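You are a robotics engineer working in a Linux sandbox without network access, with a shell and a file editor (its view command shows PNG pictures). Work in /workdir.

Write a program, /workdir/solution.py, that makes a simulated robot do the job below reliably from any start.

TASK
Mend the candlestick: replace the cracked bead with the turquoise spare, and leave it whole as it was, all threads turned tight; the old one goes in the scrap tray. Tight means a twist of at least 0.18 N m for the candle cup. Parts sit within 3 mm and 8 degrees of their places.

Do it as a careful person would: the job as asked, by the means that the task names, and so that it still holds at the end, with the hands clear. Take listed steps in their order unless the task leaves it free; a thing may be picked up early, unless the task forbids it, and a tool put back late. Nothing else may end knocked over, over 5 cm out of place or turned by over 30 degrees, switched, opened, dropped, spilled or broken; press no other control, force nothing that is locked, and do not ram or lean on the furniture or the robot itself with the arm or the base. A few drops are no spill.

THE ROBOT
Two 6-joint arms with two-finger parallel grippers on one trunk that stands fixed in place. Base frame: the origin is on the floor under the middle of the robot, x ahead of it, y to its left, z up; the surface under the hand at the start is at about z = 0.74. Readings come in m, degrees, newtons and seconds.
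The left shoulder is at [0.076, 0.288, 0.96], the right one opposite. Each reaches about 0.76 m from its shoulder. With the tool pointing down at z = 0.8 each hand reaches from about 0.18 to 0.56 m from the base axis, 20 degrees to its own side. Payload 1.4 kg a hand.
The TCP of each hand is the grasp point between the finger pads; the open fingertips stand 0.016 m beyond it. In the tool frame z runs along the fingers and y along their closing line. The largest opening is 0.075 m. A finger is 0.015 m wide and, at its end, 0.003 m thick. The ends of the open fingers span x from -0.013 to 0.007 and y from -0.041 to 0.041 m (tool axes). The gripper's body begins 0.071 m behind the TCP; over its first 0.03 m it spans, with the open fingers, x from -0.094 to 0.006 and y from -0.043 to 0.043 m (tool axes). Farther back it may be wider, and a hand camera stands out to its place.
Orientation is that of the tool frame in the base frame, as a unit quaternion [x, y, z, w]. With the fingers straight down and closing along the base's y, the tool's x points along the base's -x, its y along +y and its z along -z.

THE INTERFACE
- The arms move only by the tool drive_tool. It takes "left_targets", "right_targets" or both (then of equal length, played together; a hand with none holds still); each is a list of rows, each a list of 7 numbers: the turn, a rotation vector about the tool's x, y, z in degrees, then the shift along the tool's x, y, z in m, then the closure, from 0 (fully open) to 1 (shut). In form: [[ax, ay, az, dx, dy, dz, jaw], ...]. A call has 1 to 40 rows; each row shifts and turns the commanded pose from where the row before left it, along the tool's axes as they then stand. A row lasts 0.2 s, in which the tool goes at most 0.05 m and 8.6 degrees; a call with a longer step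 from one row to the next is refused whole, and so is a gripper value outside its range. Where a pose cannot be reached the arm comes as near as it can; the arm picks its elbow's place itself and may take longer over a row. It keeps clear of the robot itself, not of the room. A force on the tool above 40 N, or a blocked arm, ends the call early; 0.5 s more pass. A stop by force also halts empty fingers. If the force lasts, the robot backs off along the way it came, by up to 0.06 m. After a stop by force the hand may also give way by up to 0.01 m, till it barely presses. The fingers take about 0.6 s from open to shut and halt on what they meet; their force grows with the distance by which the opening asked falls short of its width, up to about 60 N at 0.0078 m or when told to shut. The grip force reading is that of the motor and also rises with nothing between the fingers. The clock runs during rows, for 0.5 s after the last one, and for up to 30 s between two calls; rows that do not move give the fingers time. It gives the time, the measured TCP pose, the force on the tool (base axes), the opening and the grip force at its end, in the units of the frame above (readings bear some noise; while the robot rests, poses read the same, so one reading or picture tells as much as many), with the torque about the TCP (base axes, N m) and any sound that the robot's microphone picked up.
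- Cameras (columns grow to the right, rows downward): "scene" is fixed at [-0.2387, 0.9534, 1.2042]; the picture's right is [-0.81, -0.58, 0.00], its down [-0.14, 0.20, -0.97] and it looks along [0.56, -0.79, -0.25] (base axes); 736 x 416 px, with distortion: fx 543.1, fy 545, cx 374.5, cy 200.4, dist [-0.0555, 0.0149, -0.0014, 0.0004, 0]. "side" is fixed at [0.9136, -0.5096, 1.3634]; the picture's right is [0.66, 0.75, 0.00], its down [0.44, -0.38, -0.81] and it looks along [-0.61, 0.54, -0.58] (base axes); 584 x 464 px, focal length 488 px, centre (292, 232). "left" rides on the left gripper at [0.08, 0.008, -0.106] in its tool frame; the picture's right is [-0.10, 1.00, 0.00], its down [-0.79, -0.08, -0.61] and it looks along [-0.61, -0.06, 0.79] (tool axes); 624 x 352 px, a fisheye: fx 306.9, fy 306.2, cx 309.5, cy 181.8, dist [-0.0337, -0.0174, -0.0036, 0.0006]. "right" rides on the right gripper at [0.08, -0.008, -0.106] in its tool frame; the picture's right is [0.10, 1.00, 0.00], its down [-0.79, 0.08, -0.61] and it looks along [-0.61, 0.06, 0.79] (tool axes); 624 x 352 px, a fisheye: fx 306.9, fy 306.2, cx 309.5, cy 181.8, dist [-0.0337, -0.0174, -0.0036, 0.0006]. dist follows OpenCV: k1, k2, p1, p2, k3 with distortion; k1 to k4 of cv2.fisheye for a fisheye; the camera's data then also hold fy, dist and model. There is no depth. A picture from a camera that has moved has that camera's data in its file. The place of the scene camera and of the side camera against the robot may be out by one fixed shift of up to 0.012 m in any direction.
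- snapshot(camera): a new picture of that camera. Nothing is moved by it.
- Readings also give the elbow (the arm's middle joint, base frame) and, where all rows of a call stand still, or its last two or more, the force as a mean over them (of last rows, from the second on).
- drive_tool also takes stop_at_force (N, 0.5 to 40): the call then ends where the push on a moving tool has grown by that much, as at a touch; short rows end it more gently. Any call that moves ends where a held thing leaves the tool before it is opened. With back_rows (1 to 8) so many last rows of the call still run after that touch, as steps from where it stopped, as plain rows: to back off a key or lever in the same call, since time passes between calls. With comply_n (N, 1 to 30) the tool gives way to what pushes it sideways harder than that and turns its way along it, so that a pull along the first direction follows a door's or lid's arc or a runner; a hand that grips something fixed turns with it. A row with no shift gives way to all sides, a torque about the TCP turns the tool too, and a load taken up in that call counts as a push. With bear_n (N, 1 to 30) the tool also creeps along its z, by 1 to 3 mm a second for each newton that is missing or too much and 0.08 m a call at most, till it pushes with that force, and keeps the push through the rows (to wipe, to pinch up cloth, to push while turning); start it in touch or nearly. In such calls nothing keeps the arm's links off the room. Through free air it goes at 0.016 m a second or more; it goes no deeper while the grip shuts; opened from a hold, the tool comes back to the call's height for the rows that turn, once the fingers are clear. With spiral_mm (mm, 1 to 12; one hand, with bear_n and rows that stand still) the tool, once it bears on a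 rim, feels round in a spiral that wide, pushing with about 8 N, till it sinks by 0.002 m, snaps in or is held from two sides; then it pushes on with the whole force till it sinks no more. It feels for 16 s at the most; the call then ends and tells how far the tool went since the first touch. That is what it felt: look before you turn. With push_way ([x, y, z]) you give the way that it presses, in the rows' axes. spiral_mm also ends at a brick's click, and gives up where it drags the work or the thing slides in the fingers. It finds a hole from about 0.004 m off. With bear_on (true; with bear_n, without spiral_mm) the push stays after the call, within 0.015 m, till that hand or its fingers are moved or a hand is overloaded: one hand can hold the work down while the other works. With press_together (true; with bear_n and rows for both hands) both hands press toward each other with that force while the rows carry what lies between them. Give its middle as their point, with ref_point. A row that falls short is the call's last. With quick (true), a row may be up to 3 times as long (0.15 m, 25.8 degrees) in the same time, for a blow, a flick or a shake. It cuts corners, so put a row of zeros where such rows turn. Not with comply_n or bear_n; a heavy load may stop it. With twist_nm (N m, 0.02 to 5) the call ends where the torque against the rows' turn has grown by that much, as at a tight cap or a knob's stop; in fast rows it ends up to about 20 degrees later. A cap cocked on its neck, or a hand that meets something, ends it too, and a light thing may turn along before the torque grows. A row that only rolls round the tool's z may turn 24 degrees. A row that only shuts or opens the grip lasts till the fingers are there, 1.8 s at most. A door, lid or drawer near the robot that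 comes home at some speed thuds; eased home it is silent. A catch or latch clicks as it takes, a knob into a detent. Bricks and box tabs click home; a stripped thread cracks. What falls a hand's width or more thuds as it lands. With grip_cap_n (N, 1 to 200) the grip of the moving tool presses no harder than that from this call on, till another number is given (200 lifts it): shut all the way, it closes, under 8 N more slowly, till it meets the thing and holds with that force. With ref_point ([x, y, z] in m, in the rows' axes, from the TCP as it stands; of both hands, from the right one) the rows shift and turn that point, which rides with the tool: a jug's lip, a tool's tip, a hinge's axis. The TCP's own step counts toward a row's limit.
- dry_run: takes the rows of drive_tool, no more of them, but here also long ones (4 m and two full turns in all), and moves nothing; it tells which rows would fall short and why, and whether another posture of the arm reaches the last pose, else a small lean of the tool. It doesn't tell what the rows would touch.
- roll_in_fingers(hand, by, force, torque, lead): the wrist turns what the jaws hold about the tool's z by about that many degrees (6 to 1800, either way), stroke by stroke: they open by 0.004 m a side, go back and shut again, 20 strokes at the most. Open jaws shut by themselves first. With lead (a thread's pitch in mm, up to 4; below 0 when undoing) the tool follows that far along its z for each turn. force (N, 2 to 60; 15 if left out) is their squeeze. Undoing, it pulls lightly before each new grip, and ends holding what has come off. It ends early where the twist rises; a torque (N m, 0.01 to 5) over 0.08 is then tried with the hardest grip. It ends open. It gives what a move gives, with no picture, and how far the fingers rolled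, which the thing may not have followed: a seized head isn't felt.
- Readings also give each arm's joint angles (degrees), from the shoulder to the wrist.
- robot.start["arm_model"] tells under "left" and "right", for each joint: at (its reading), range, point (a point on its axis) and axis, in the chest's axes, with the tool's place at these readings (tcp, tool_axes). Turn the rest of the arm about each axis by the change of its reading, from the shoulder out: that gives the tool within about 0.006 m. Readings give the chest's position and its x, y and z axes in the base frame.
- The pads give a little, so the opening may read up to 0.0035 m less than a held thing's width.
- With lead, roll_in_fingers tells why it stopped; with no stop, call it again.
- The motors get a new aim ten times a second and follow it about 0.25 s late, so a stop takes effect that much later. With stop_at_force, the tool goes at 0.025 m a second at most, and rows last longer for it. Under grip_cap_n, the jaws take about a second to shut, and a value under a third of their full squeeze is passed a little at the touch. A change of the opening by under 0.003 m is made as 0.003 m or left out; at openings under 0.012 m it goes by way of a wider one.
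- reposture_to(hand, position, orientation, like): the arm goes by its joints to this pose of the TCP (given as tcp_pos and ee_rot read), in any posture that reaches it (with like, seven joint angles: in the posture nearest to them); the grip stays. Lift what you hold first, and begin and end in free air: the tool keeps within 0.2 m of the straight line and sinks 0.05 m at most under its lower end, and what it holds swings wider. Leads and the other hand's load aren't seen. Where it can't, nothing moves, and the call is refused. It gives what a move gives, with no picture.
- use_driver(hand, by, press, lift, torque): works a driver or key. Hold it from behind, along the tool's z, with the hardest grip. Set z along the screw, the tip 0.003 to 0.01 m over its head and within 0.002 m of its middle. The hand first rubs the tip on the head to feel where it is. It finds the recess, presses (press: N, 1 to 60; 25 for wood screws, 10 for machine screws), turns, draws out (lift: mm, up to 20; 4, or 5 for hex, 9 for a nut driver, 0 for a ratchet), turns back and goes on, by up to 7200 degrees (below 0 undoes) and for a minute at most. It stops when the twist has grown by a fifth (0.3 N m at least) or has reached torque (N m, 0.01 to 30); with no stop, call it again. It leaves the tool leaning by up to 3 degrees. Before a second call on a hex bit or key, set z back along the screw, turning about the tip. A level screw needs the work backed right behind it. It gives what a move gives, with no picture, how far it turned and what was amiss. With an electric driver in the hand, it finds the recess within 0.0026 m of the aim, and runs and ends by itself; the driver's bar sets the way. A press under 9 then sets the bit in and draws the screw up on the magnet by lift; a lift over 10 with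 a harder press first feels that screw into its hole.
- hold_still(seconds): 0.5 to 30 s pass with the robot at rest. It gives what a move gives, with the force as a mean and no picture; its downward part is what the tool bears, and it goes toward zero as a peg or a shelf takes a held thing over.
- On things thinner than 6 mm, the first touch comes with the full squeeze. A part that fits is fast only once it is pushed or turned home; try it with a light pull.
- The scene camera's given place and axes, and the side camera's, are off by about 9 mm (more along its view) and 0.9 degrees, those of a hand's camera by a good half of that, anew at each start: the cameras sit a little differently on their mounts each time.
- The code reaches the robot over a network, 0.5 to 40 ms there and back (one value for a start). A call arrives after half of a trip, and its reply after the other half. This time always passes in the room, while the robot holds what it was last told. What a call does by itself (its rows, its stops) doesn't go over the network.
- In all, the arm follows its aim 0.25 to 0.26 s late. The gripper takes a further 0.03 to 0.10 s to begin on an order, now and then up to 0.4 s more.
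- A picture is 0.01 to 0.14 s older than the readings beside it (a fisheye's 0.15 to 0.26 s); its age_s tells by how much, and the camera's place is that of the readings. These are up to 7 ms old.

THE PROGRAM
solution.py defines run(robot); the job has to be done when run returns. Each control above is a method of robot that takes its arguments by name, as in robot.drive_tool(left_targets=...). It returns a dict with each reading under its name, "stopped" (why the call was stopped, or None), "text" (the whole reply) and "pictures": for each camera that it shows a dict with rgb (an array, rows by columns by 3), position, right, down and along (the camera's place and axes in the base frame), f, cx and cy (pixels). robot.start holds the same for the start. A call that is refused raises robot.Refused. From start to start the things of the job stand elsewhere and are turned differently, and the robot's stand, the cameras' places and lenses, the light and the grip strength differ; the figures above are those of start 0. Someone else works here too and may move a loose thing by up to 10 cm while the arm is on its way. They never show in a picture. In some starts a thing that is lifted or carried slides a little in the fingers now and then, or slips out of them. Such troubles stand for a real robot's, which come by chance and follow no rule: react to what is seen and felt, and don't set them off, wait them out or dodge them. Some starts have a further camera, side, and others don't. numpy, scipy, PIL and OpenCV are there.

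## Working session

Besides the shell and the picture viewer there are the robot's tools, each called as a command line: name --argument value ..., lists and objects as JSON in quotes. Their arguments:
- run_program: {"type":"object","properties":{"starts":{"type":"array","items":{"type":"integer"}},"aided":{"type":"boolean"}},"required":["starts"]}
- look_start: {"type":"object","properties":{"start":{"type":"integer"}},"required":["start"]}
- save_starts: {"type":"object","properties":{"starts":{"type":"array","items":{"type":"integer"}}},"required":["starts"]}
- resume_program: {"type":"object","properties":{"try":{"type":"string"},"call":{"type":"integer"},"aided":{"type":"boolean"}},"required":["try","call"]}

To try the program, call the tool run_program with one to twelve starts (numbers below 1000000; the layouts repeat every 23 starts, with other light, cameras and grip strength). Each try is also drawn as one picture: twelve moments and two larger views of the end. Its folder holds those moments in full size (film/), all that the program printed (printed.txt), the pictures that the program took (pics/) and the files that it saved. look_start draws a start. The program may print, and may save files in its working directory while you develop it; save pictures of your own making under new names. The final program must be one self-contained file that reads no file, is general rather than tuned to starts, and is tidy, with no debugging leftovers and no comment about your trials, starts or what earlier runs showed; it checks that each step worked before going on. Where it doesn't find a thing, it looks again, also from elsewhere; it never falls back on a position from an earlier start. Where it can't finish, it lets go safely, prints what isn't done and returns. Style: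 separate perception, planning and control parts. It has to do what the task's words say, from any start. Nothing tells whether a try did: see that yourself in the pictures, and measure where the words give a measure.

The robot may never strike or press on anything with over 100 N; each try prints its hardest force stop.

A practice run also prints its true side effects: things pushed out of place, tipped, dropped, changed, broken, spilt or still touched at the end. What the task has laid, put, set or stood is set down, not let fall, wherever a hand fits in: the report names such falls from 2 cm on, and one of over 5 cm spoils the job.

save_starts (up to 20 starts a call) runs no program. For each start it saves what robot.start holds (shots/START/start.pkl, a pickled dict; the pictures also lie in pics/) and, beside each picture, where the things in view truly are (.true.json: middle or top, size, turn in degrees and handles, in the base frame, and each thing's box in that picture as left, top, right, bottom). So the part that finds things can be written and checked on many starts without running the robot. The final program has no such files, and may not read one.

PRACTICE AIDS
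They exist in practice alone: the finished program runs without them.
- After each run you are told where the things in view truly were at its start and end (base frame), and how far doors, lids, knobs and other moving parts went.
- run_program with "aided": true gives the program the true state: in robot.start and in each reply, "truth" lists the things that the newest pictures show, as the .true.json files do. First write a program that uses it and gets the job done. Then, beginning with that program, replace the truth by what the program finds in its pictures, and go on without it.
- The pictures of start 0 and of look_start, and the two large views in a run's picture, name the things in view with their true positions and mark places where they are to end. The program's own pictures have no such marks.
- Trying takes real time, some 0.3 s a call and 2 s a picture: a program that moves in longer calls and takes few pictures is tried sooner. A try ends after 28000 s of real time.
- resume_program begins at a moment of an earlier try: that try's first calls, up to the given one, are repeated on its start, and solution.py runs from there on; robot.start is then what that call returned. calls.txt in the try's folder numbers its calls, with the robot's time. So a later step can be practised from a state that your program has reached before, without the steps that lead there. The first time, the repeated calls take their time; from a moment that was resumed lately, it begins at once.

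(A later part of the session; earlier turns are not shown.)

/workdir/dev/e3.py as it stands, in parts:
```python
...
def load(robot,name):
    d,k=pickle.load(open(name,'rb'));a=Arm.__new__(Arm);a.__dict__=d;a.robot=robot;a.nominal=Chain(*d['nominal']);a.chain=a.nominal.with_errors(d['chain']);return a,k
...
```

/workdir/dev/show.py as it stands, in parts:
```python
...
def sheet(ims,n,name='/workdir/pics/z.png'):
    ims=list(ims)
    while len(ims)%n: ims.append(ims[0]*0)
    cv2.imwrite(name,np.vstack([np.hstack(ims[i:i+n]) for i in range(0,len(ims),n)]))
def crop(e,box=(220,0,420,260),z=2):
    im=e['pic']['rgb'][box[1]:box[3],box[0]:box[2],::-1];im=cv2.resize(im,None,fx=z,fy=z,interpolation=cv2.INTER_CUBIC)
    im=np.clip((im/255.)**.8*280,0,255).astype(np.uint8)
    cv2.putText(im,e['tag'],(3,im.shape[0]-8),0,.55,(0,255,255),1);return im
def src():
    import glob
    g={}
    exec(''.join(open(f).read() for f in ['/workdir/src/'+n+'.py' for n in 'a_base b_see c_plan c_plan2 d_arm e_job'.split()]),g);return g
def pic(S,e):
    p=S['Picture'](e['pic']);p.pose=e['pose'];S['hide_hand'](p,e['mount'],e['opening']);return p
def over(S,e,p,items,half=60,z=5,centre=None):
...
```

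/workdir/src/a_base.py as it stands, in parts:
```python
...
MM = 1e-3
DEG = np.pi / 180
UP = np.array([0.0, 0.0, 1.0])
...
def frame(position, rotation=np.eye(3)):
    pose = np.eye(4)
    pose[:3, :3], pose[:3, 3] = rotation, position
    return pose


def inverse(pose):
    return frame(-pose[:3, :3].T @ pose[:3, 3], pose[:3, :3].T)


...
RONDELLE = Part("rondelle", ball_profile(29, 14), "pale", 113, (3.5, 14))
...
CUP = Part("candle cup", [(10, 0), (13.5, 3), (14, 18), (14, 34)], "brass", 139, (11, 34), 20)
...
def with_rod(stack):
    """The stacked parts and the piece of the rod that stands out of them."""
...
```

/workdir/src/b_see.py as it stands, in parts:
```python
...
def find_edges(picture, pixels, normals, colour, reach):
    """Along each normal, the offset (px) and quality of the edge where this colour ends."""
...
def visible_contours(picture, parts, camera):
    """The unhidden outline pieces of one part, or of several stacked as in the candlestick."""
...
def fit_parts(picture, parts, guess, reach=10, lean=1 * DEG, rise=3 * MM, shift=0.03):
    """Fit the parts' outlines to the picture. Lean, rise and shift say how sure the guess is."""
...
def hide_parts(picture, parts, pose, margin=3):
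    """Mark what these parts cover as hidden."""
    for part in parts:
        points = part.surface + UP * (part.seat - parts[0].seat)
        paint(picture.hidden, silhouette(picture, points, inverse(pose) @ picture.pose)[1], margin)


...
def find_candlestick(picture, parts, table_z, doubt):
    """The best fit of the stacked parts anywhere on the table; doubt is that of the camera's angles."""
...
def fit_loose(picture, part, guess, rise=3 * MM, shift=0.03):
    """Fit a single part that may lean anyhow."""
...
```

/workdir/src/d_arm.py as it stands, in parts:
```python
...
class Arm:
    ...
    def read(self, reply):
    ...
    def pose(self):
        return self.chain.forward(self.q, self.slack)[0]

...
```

```bash
cd /workdir && cat >> dev/show.py <<'E'
import json,glob
class Run:
    def __init__(s,S,name):
        s.S=S;s.d=glob.glob(f'/workdir/runs/{name}*')[0];s.L=pickle.load(open(s.d+'/log.pkl','rb'));s.P={p.name:p for p in S['FULL_STACK']+[S['SPARE']]}
        for e in s.L: e['tag0']=e['tag'];e['tag']=f"{e['n']} {e['tag'].split('/')[-1]}"
    def get(s,n):
        e=[e for e in s.L if e['n']==n][0]
        if 'pic' not in e:
            f=glob.glob(f"{s.d}/pics/*_{e['side']}.png");f=[x for x in f if int(x.split('/')[-1].split('_')[0])==n][0]
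            e['pic']=json.load(open(f[:-3]+'json'));e['pic']['rgb']=cv2.imread(f)[...,::-1].copy()
        return e,pic(s.S,e)
E
ls runs/023_start100/pics | sed -n 1,12p; cat runs/023_start100/pics/387_right.json; grep -A30 "= candle cup rod" runs/023_start100/notes.txt | cut -c1-120 | tail -18
cat > dev/t1.py <<'E'
from dev.show import *
S=src();globals().update({k:v for k,v in S.items() if k[0]!='_'});np.set_printoptions(precision=1,suppress=True,linewidth=200)
R=Run(S,'023_start100');ims=[]
for n in(46,61,385,393,399,403):
    e,p=R.get(n);st=[R.P[x] for x in e['stack']]
    if st[-1] is CUP: g=frame(e['foot']+UP*.142);st=st[:-1];f=fit_parts(p,[CUP],g,10,.7*DEG,4*MM,2*MM)
    else: f=fit_parts(p,[CUP],e['tool']@e['held'],4,1.5*DEG,3*MM,3*MM)
    q=pic(S,e);hide_parts(q,[CUP],f.pose);h=fit_parts(q,with_rod(st),frame(e['foot']),8,.5*DEG,2*MM)
    print(n,f.score,h.score,(f.pose[:3,3]-h.pose[:3,3])*1e3,np.degrees(f.pose[:2,2]))
    ims.append(over(S,e,p,[([CUP],f.pose),(with_rod(st),h.pose)],105,3,(312,110)))
sheet(ims,3)
E
python3 -m dev.t1
```

```text
000_left.json
000_left.png
000_right.json
000_right.png
000_scene.json
000_scene.png
000_side.json
000_side.png
001_left.json
001_left.png
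002_right.json
002_right.png
[403]   miss -> (([ 0.9, -0.4,  0.7]), ([ 7. , -0. , 21.5]), ([ 0.6, -0.1]))
[405]   miss -> (([-1. , -0.7,  0.6]), ([ 6.9, -0. , 21.6]), ([ 0.3, -0.1]))
[407]   miss -> (([-0.6, -0.5,  0.5]), ([ 7. , -0. , 21.5]), ([ 0.3, -0.1]))
[409]   miss -> (([-0.5, -0.5, -1.4]), ([ 6.9,  0. , 21.6]), ([0.7, 0. ]))
[411]   miss -> (([-2.9, -1.5, -7.4]), ([ 6.7, -0. , 21.7]), ([-1.5, -0.8]))
[413]   miss -> (([ 2.8,  1. , -1.3]), ([ 6.9, -0. , 21.6]), ([ 0.3, -0.1]))
[415]   miss -> (([-1.4, -0.6, -1.4]), ([ 6.9, -0. , 21.5]), ([-0.4, -0.4]))
[417]   miss -> (([-1.4, -0.6, -1.3]), ([ 6.9, -0. , 21.6]), ([-0.4, -0.4]))
[419]   miss -> (([-1.3, -0.5, -1.4]), ([ 6.9, -0.1, 21.6]), ([-0.4, -0.4]))
[421]   miss -> (([-1.3, -0.5, -1.3]), ([ 6.9, -0. , 21.5]), ([-0.4, -0.4]))
[423]   miss -> (([-1.2, -0.5, -1.3]), ([ 6.9, -0. , 21.5]), ([-0.4, -0.4]))
[425]   miss -> (([-0.5, -0.2, -1.6]), ([ 7.2, -0.1, 21.3]), ([-0.4, -0.4]))
[427]   miss -> (([ 0.1, -0.2, -1.8]), ([ 7.4, -0. , 21. ]), ([ 0.5, -0.1]))
[429]   miss -> (([-2.5, -1.2, -6.6]), ([ 6.9, -0. , 21.5]), ([-1.6, -0.8]))
[431]   miss -> (([ 0.2, -0.3, -2.6]), ([ 7.3,  0. , 21.1]), ([-0. , -0.3]))
[433]   miss -> (([ 0.5, -0.8,  0.5]), ([ 6.9,  0. , 21.5]), ([ 0.4, -0.2]))
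[435]   miss -> (([-1.9, -1.1,  0.6]), ([ 6.6, -0. , 21.8]), ([ 0.1, -0.3]))
[437]   miss -> (([-0.6, -0.7,  0.3]), ([ 7.1, -0. , 21.3]), ([ 0.1, -0.3]))
46 0.0 0.0070109540655014825 [  4.4  -1.4 142. ] [-0.  0.]cat: runs/023_start100/pics/387_right.json: No such file or directory
Traceback (most recent call last):
  File "/workdir/dev/t1.py", line 5, in <module>
    e,p=R.get(n);st=[R.P[x] for x in e['stack']]
        ~~~~~^^^
  File "/workdir/dev/show.py", line 32, in get
    f=glob.glob(f"{s.d}/pics/*_{e['side']}.png");f=[x for x in f if int(x.split('/')[-1].split('_')[0])==n][0]
                                                   ~~~~~~~~~~~~~~~~~~~~~~~~~~~~~~~~~~~~~~~~~~~~~~~~~~~~~~~~^^^
IndexError: list index out of range
```

View /workdir/pics/z.png

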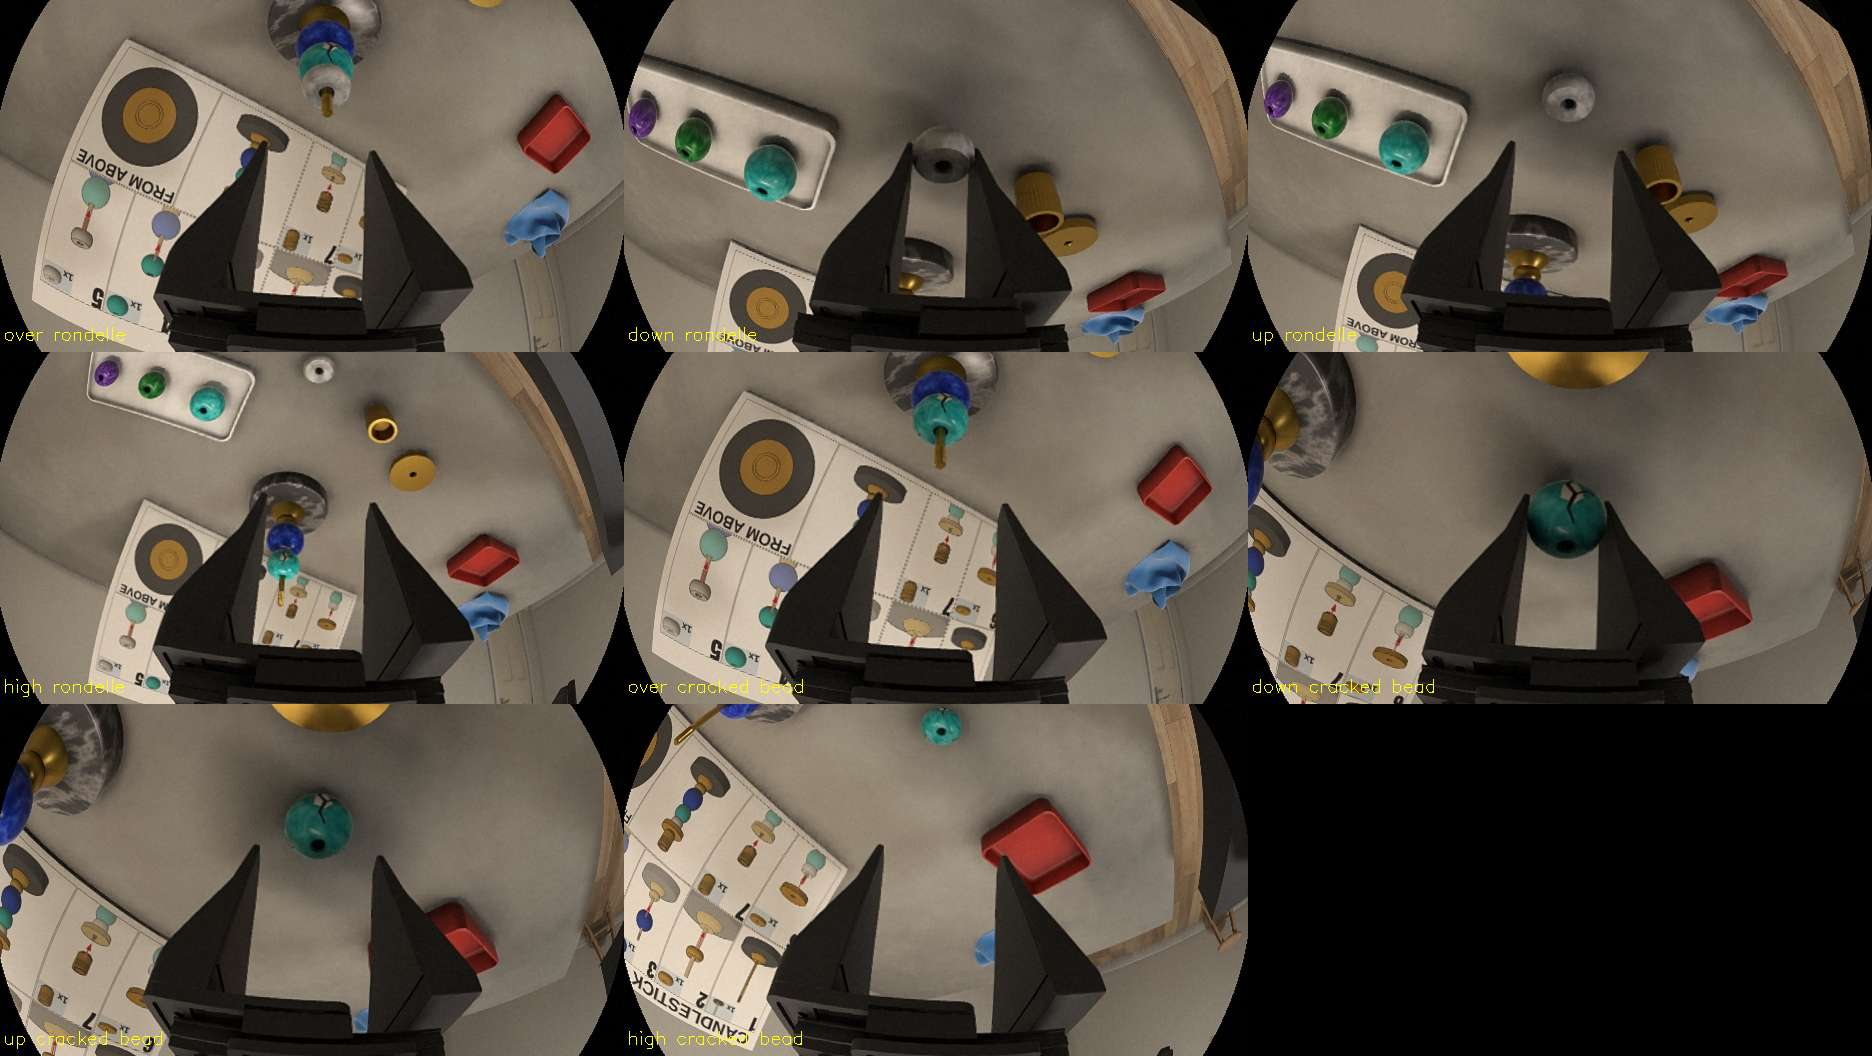

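```bash
cd /workdir && ls runs/023_start100/pics/*.png | sed 's#.*/##' | tr '\n' ' ' | cut -c1-600; echo; ls runs/023_start100/pics/*.png | wc -l; python3 -c "
import pickle;L=pickle.load(open('runs/023_start100/log.pkl','rb'));print([(e['n'],e['side'][0]) for e in L][:30])"; cat runs/023_start100/pics/002_right.json; du -sh runs
```

```text
000_left.png 000_right.png 000_scene.png 000_side.png 001_left.png 002_right.png 003_scene.png 004_side.png 010_right.png 014_right.png 017_right.png 020_right.png 023_right.png 025_right.png 028_right.png 031_right.png 033_right.png 036_right.png 038_right.png 041_right.png 043_right.png 046_right.png 050_right.png 052_right.png 056_right.png 075_right.png 085_right.png 093_right.png 100_right.png 108_right.png 116_right.png 124_right.png 133_right.png 142_right.png 150_right.png 154_right.png 163_right.png 168_right.png 175_right.png 179_right.png 187_right.png 192_right.png 199_right.png 20

145
[(1, 'l'), (2, 'r'), (9, 'r'), (12, 'r'), (15, 'r'), (18, 'r'), (20, 'r'), (22, 'r'), (24, 'r'), (26, 'r'), (28, 'r'), (30, 'r'), (32, 'r'), (34, 'r'), (36, 'r'), (38, 'r'), (41, 'r'), (43, 'r'), (46, 'r'), (61, 'r'), (68, 'r'), (74, 'r'), (80, 'r'), (86, 'r'), (92, 'r'), (98, 'r'), (106, 'r'), (113, 'r'), (120, 'r'), (124, 'r')]
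{"position": [0.2149, -0.3119, 1.1399], "right": [-0.1084, 0.994, 0.0086], "down": [0.7853, 0.0802, 0.6139], "along": [0.6096, 0.0733, -0.7893], "f": 306.9, "cx": 309.5, "cy": 181.8, "fy": 306.2, "dist": [-0.0337, -0.0174, -0.0036, 0.0006], "model": "fisheye", "age_s": 0.184}758M	runs
```

```bash
cd /workdir && sed -n 1,22p runs/023_start100/calls.txt | tr '\n' ';'; echo; python3 - <<'E'
s=open('dev/show.py').read()
s=s.replace('''f=glob.glob(f"{s.d}/pics/*_{e['side']}.png");f=[x for x in f if int(x.split('/')[-1].split('_')[0])==n][0]''',
'''f=sorted([x for x in glob.glob(f"{s.d}/pics/*.png") if x[-9:] in('_left.png','right.png') and '/000_' not in x],key=lambda x:int(x.split('/')[-1].split('_')[0]))[[id(x) for x in s.L].index(id(e))]''')
open('dev/show.py','w').write(s)
E
python3 -m dev.t1
```

```text
1 0.1 s snapshot;2 0.2 s snapshot;3 0.2 s snapshot;4 0.3 s snapshot;5 2.3 s reposture_to;6 4.8 s drive_tool;7 5.6 s reposture_to;8 9.1 s drive_tool;9 9.1 s snapshot;10 10.7 s drive_tool;11 11.4 s drive_tool;12 11.4 s snapshot;13 12.8 s drive_tool;14 13.5 s drive_tool;15 13.6 s snapshot;16 14.9 s drive_tool;17 15.7 s drive_tool;18 15.7 s snapshot;19 17.7 s drive_tool;20 17.7 s snapshot;21 20.6 s drive_tool;22 20.6 s snapshot;
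46 0.5074868742934244 0.7902413895320414 [ -0.9   0.4 140.4] [-0.2  0. ]
61 0.5479702074866158 0.767514910611351 [ -1.5   0.8 141.3] [-0.1  0.1]
385 0.9305172130173328 0.6385728076889815 [-79.  143.3  47.5] [-0.2 -0.7]
393 0.6198041074484297 0.8139055898624254 [  0.4   1.  149.4] [1.  0.1]
399 0.6310679611650486 0.8057848075232933 [ -1.5   0.6 149.4] [0.9 0. ]
403 0.620119418334035 0.8229434839936335 [ -0.5   0.7 150.4] [ 0.5 -0.2]
```

View /workdir/pics/z.png

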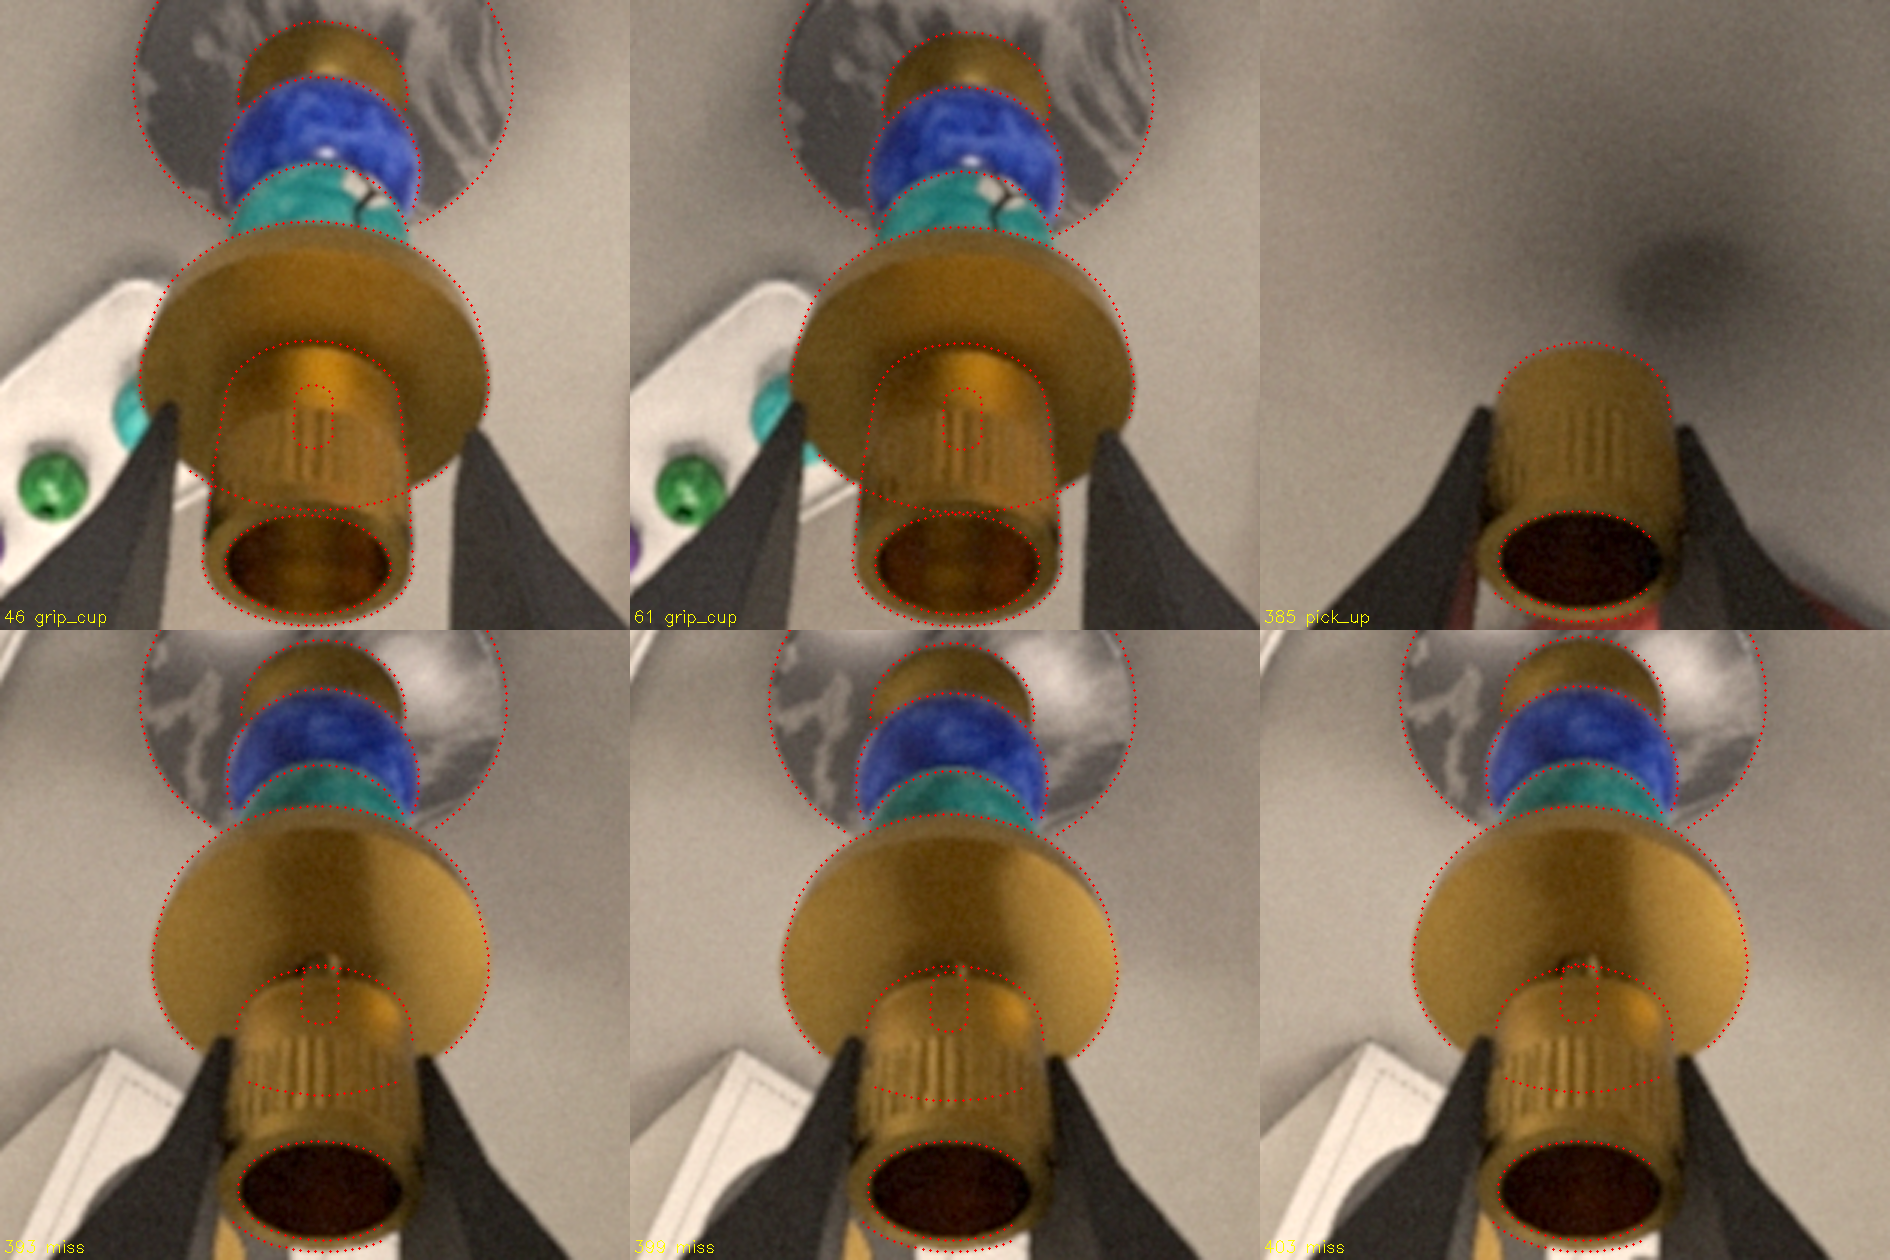

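```bash
cd /workdir && cat > dev/t1.py <<'E'
from dev.show import *
S=src();globals().update({k:v for k,v in S.items() if k[0]!='_'});np.set_printoptions(precision=1,suppress=True,linewidth=200)
R=Run(S,'023_start100');ims=[]
for e in R.L:
    if 387<=e['n']<=413: print(e['n'],((e['tool']@e['held'])[:3,3]-e['foot'])*1e3,np.degrees(e['q']))
for n in(395,411):
    e,p=R.get(n);st=[R.P[x] for x in e['stack']]
    f=fit_parts(p,[CUP],e['tool']@e['held'],4,1.5*DEG,3*MM,3*MM)
    q=pic(S,e);hide_parts(q,[CUP],f.pose);h=fit_parts(q,with_rod(st),frame(e['foot']),8,.5*DEG,2*MM)
    ims.append(over(S,e,p,[([CUP],f.pose),(with_rod(st),h.pose)],105,2,(312,110)))
for r,ns in((R,[220]),(Run(S,'023_start102'),[]),(Run(S,'023_start92'),[])):
    ns=ns+[e['n'] for e in r.L if e['tag0'].endswith('pick_up') and e['stack'][-1]=='turquoise spare'][:2]
    for n in ns:
        e,p=r.get(n);t=e['tool'];g=t[:3,3]*[1,1,0]+UP*e['foot'][2]
        f=fit_loose(p,RONDELLE,frame(g+t[:3,2]*[1,1,0]*.012),2.5*MM);print(n,f.score,f.count,(f.pose[:3,3]-g)*1e3,np.degrees(f.pose[:2,2]))
        ims.append(over(S,e,p,[([RONDELLE],f.pose)],42,5))
sheet(ims,5)
E
python3 -m dev.t1
```

```text
387 [  0.7   0.6 170.2] [ 20.4  11.  102.4  55.   89.7  -0.7]
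389 [ -0.4   0.7 153.4] [ 20.3  12.5 104.8  51.6  89.1  -0.2]
391 [  0.3   0.6 153.3] [ 20.3  12.6 104.8  51.4  89.2  -0.3]
393 [  0.    0.3 149.8] [ 20.3  13.6 104.3  51.8  89.2  -0.3]
395 [  2.5   0.8 162.1] [ 20.1  11.3 104.4  51.8  89.1  -0.3]
397 [ -1.   -0.1 154.6] [ 20.2  12.3 105.   51.4  89.1  -0.7]
399 [ -1.8  -0.  150.1] [ 20.1  13.1 105.   51.4  89.   -0.7]
401 [ -1.8   0.  150.2] [ 20.2  13.  105.1  51.3  89.1  -0.7]
403 [ -1.    0.1 151.2] [ 20.   12.8 105.1  51.2  88.9  -0.7]
405 [  0.7   0.9 151.2] [ 20.1  12.8 105.1  50.9  89.1  -0.7]
407 [  0.8   0.7 151.1] [ 20.1  12.8 105.1  51.   89.1  -0.7]
409 [  0.4   0.4 149.8] [ 20.1  13.2 104.8  51.2  89.   -0.7]
411 [  2.9   1.5 161.9] [ 20.2  10.9 104.9  51.   89.   -0.7]
413 [ -2.4  -0.6 153.2] [ 20.2  12.  105.6  51.3  89.   -0.7]
220 0.6192734972997145 47.68405929207802 [2.8 3.1 0.3] [-2.1 -1.1]
266 0.6380174587934445 49.76536178588867 [ 0.7 -2.2  0.2] [-0.3 -1.1]
268 0.4342847739656766 37.782775335013866 [1.8 2.2 0.3] [-1.7 -1.6]
359 0.4989995597075526 38.42296609748155 [ 1.1  0.5 -0.3] [-0.6 -2. ]
367 0.47212981082204925 35.88186562247574 [ 1.8  6.  -0.1] [-1.1 -1.2]
316 0.011024014960939087 0.870897181914188 [ 3.2 -0.6 -0. ] [-0. -0.]
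326 0.5641476036264346 44.0035130828619 [-1.7 -4.6  0.5] [0.  1.5]
```

View /workdir/pics/z.png

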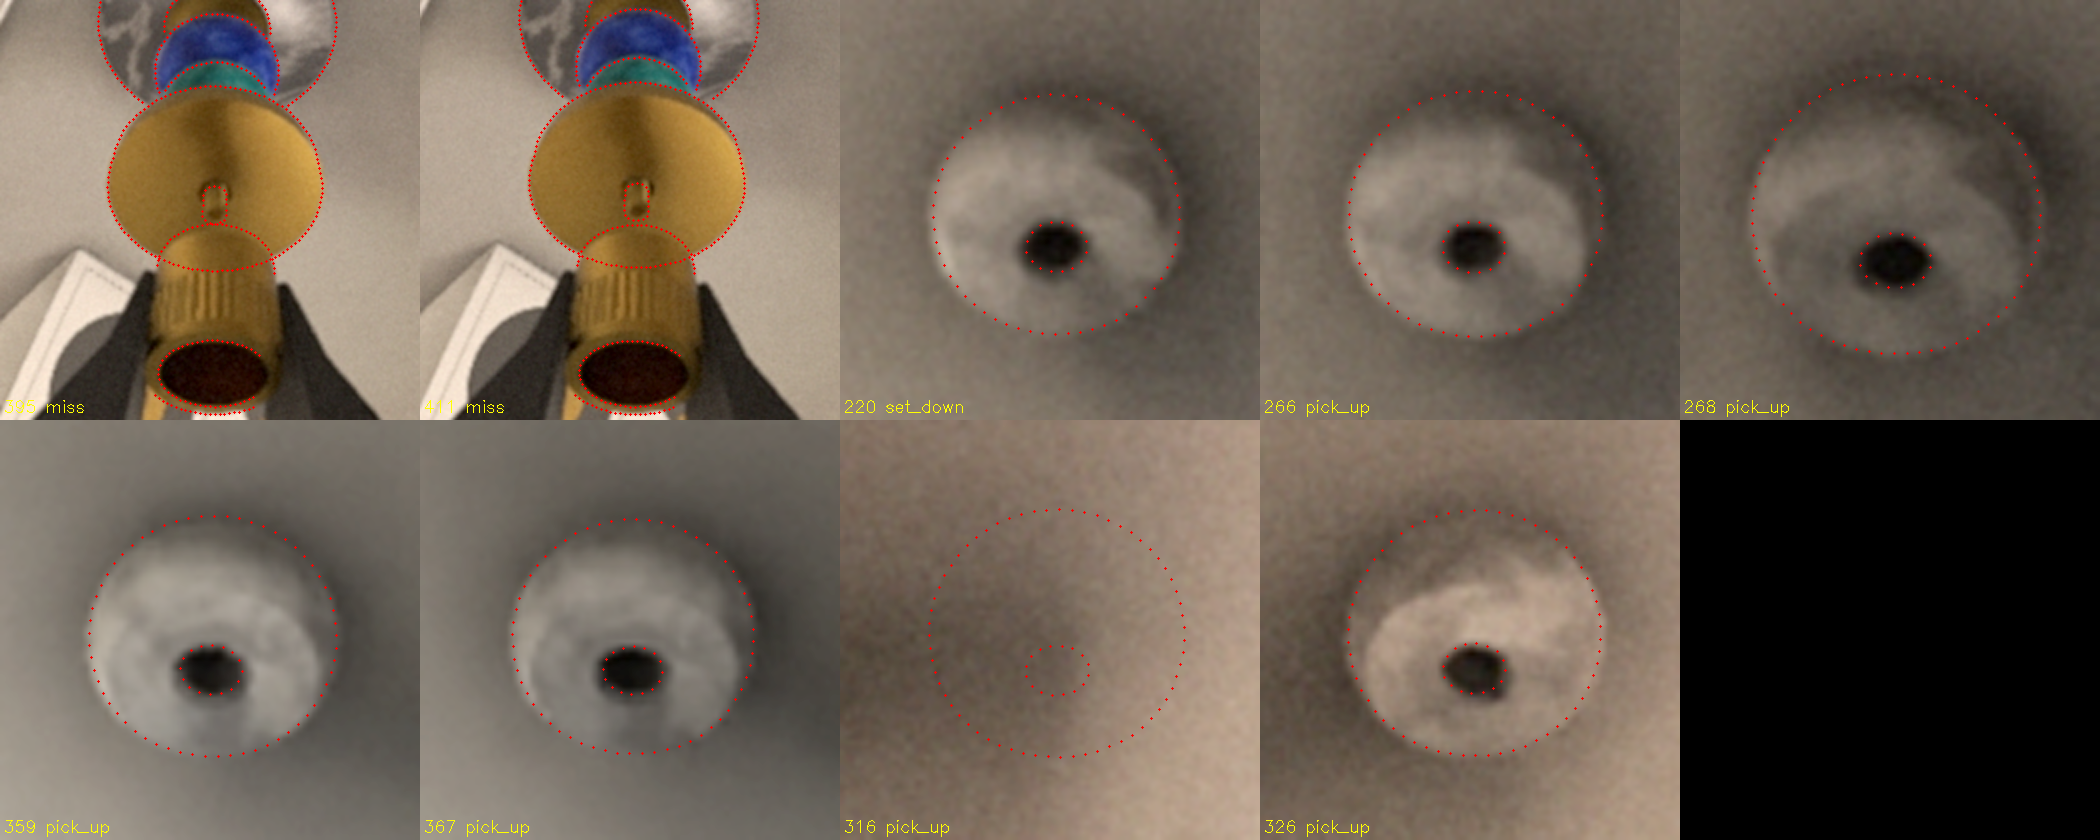

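```bash
cd /workdir && cat > dev/t3.py <<'E'
from dev.show import *
S=src();globals().update({k:v for k,v in S.items() if k[0]!='_'});np.set_printoptions(precision=2,suppress=True,linewidth=200)
def res(p,part,pose):
    o=[]
    for pts,px,nr,col in visible_contours(p,[part],inverse(pose)@p.pose):
        off,q=find_edges(p,px,nr,col,3)
        for nm,m in(('up',nr[:,1]<-.7),('side',abs(nr[:,0])>.7),('down',nr[:,1]>.7)):
            m=m&(q>.3);o.append(f"{col[0]}{nm} {np.median(off[m]):+.2f}({m.sum()})" if m.sum()>2 else f"{col[0]}{nm}   -     ")
    return ' '.join(o)
for name in sys.argv[1:]:
    R=Run(S,name);k=0;print(name)
    for e in R.L:
        t=e['tag0'].split('/')[-1]
        if t=='grip_cup' or t=='unscrew' or t=='take_off' and e['stack'][-1]=='candle cup':
            if t=='grip_cup': gap=k*150/360;k+=1
            elif t=='unscrew': gap=k*150/360
            else: gap=0
            if t=='grip_cup' and k%4!=1 or t=='unscrew' and k not in(11,13): continue
            e,p=R.get(e['n']);st=[R.P[x] for x in e['stack']][:-1]
            q=pic(S,e);hide_parts(q,[CUP],frame(e['foot']+UP*(.139+gap*MM)),5);h=fit_parts(q,st,frame(e['foot']),8,.5*DEG,2*MM)
            print(e['n'],t[:4],f'{gap:.1f} z{(h.pose[2,3]-e["foot"][2])*1e3:+.1f}',np.degrees(h.pose[:2,2]),res(p,CUP,h.pose@frame(UP*(.139+gap*MM))))
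E
python3 -m dev.t3 023_start100 023_start102 023_start92; grep -h "set_down ->\|unscrew" -A1 runs/023_start{102,92}/notes.txt | grep "set_down\|stroke"; for s in 102 92; do grep "height_over" runs/023_start$s/notes.txt | head -24| sed 's/.*-> ((//;s/).*//' | tr '\n' ' '; echo; done
```

```text
023_start100
41 take 0.0 z+0.1 [0.16 0.24] bup   -      bside +0.08(19) bdown -1.00(19) dup +2.29(16) dside +0.34(18) ddown -0.82(16)
43 take 0.0 z+0.2 [0.12 0.22] bup   -      bside +1.49(32) bdown +0.02(26) dup +1.84(20) dside +0.66(14) ddown +0.40(19)
46 grip 0.0 z+0.2 [ 0.25 -0.46] bup   -      bside +1.38(32) bdown -0.11(26) dup +1.96(10) dside +0.68(16) ddown +0.14(18)
80 grip 1.7 z+0.5 [ 0.22 -0.46] bup   -      bside +1.14(32) bdown -0.74(26) dup +2.25(14) dside +0.64(16) ddown -0.56(19)
106 grip 3.3 z+0.6 [ 0.23 -0.53] bup   -      bside +1.49(35) bdown -0.63(26) dup +2.34(20) dside +0.88(15) ddown -0.41(20)
132 unsc 4.6 z+0.5 [-0.45  0.29] bup   -      bside +1.71(6) bdown -0.41(22) dup +2.21(19) dside -0.70(6) ddown +0.25(19)
146 grip 5.0 z+0.3 [ 0.22 -0.44] bup   -      bside +1.26(36) bdown -0.69(26) dup +2.28(19) dside +0.74(16) ddown -0.35(18)
153 unsc 5.4 z+0.4 [-0.46  0.31] bup   -      bside +1.70(7) bdown -0.64(22) dup +1.83(6) dside -1.03(3) ddown +0.28(18)
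023_start102
41 take 0.0 z+0.5 [0.12 0.13] bup   -      bside +0.23(19) bdown -1.04(19) dup +2.04(14) dside +0.56(18) ddown +2.71(15)
43 take 0.0 z+0.3 [0.3  0.23] bup   -      bside +1.58(32) bdown +0.21(20) dup +1.53(19) dside +0.83(14) ddown +0.46(19)
46 grip 0.0 z+0.3 [ 0.21 -0.48] bup   -      bside +1.10(28) bdown +0.17(10) dup +1.63(15) dside +0.83(15) ddown -0.04(19)
84 grip 1.7 z+0.4 [ 0.17 -0.52] bup   -      bside +1.25(27) bdown -0.04(11) dup +1.54(15) dside +0.90(15) ddown -0.11(17)
111 grip 3.3 z+0.4 [ 0.14 -0.53] bup   -      bside +1.25(31) bdown -0.37(10) dup +1.61(15) dside +0.79(14) ddown -0.27(19)
138 unsc 4.6 z+0.7 [-0.6   0.44] bup   -      bside +1.27(3) bdown -0.32(21) dup +1.75(5) dside +0.02(4) ddown +0.14(18)
154 grip 5.0 z+0.3 [ 0.19 -0.53] bup   -      bside +1.40(30) bdown -0.14(13) dup +1.71(19) dside +0.69(14) ddown -0.11(19)
161 unsc 5.4 z+1.1 [-0.58  0.5 ] bup   -      bside +1.19(3) bdown +0.10(22) dup +1.71(15) dside +0.89(7) ddown -0.06(18)
195 grip 6.7 z+0.5 [ 0.06 -0.65] bup   -      bside +1.05(30) bdown -1.47(11) dup +2.43(7) dside +0.37(14) ddown +1.91(19)
023_start92
41 take 0.0 z+0.1 [ 0.03 -0.1 ] bup   -      bside +0.39(19) bdown -0.78(20) dup   -      dside +0.67(5) ddown -0.44(11)
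43 take 0.0 z+0.3 [ 0.12 -0.19] bup   -      bside +1.75(33) bdown +0.13(26) dup +1.61(21) dside +0.98(14) ddown +0.24(18)
46 grip 0.0 z+0.3 [-0.53 -0.4 ] bup   -      bside +1.53(32) bdown +0.03(26) dup +1.72(20) dside +0.76(14) ddown +0.75(17)
80 grip 1.7 z+0.5 [-0.5  -0.43] bup   -      bside +1.49(35) bdown -0.40(26) dup +2.28(20) dside +0.93(14) ddown -0.03(19)
103 grip 3.3 z+0.7 [-0.53 -0.45] bup   -      bside +1.71(36) bdown -0.39(26) dup +2.28(20) dside +0.67(14) ddown -0.31(20)
126 unsc 4.6 z+1.2 [0.25 0.43] bup   -      bside   -      bdown -0.43(21) dup +2.27(19) dside +1.42(7) ddown -0.12(18)
142 grip 5.0 z+0.4 [-0.52 -0.47] bup   -      bside +1.39(40) bdown -0.24(26) dup +2.04(21) dside +0.65(14) ddown +0.25(20)
148 unsc 5.4 z+1.0 [0.25 0.43] bup   -      bside   -      bdown -0.60(21) dup +2.50(19) dside +1.62(7) ddown +0.02(18)
[44]     stroke_ends -> [-75.  75.]
[222] set_down -> [-3.3 -1.6  2.3]
[241] set_down -> [-1.8 -4.2 -1.6]
[264] set_down -> [-0.4 -2.7 -0.4]
[282] set_down -> [-1.2 -2.3  0.3]
[327] set_down -> [-0.4  0.2 -5.5]
[44]     stroke_ends -> [-75.  75.]
[182] set_down -> [-4.3  2.4 -0.5]
[199] set_down -> [-1.6  4.   0.2]
[217] set_down -> [-0.6  0.8 -1.6]
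[237] set_down -> [-0.7  0.7 -4.2]
[281] set_down -> [-3.5 -2.3 -1.7]
1.1 2.0 1.8 2.6 2.6 3.4 3.7 3.8 4.3 5.0 4.7 4.9 4.4 5.6 5.8 6.1 5.3 6.5 5.8 6.8 7.1 7.0 6.7 7.0 
1.5 1.6 2.5 2.1 3.0 3.0 3.8 4.0 4.5 4.8 5.2 5.6 5.3 5.3 5.5 6.0 6.1 6.6 6.7 7.5 11.9 0.5 
```

```bash
cd /workdir && cat > dev/t3.py <<'E'
from dev.show import *
S=src();globals().update({k:v for k,v in S.items() if k[0]!='_'});np.set_printoptions(precision=2,suppress=True,linewidth=200)
R=Run(S,'023_start102');ims=[]
ns=[28,30,43]+[e['n'] for e in R.L if e['tag0'].endswith('set_down')][:2]
for n in ns:
    e,p=R.get(n)
    if n<50:
        st=[R.P[x] for x in e['stack']][:-1];f=find_candlestick(p,st,e['foot'][2],1.5*DEG);pose=f.pose@frame(UP*.139)
    else:
        g=e['tool']@e['held'] if e['part'] else frame(e['tool'][:3,3]*[1,1,0]+UP*e['foot'][2]);pose=fit_parts(p,[CUP],g,12,.5*DEG,3*MM).pose
    ims.append(over(S,e,p,[([CUP],pose)],56,6))
    ims.append(over(S,e,p,[([CUP],pose)],56,6));c=np.vstack([q[1] for q in visible_contours(p,[CUP],inverse(pose)@p.pose)]);c=((c.min(0)+c.max(0))/2).astype(int)
    x0,y0=min(max(0,c[0]-56),p.width-112),min(max(0,c[1]-56),p.height-112);ims[-1]=crop(e,(x0,y0,x0+112,y0+112),6)
sheet([ims[k] for k in(3,5,7,2,4,6)],3)
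E
python3 -m dev.t3
```

```text
Traceback (most recent call last):
  File "/workdir/dev/t3.py", line 11, in <module>
    ims.append(over(S,e,p,[([CUP],pose)],56,6))
               ~~~~^^^^^^^^^^^^^^^^^^^^^^^^^^^
  File "/workdir/dev/show.py", line 18, in over
    c=np.vstack([q[1] for q in pcs]);c=((c.min(0)+c.max(0))/2).astype(int) if centre is None else np.array(centre)
ValueError: need at least one array to concatenate
```

View /workdir/pics/z.png

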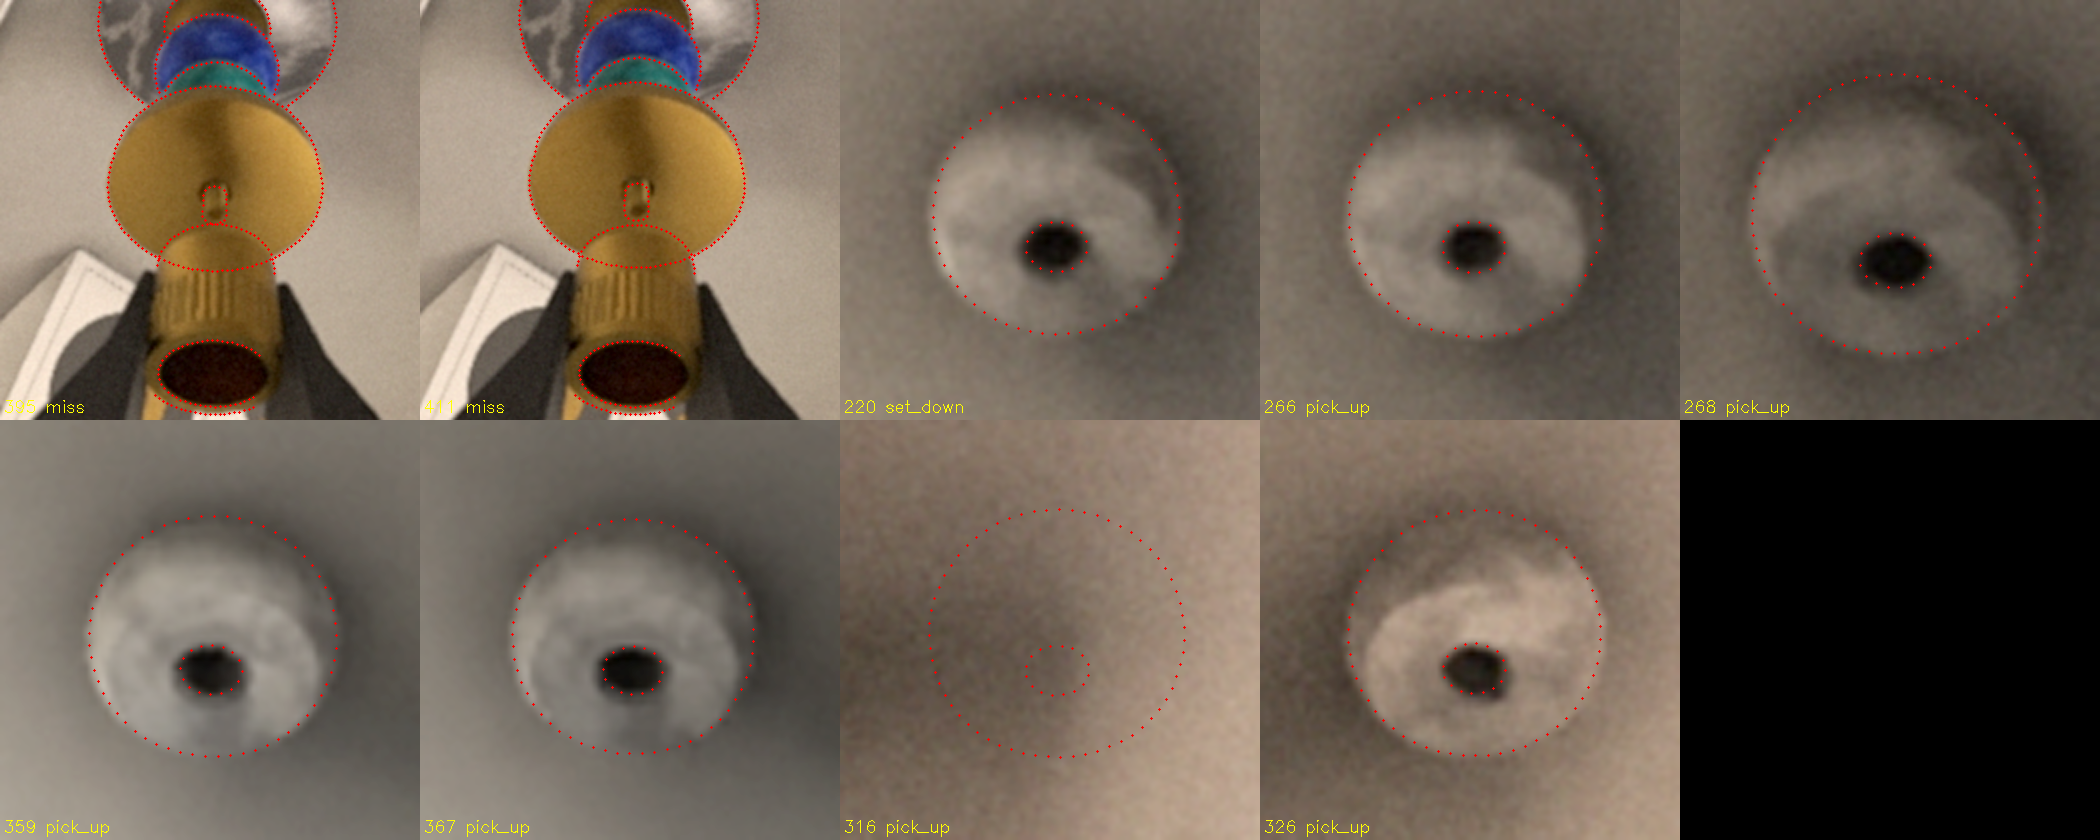

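```bash
cd /workdir && sed -i 's/^ns=\[28,30,43\]/ns=[20,22,43]/; s/sheet(\[ims\[k\] for k in(3,5,7,2,4,6)\],3)/sheet([cv2.resize(ims[k],(500,500)) for k in(1,5,7,9,0,4,6,8)],4)/' dev/t3.py && python3 -m dev.t3 && echo fine
```

```text
fine
```

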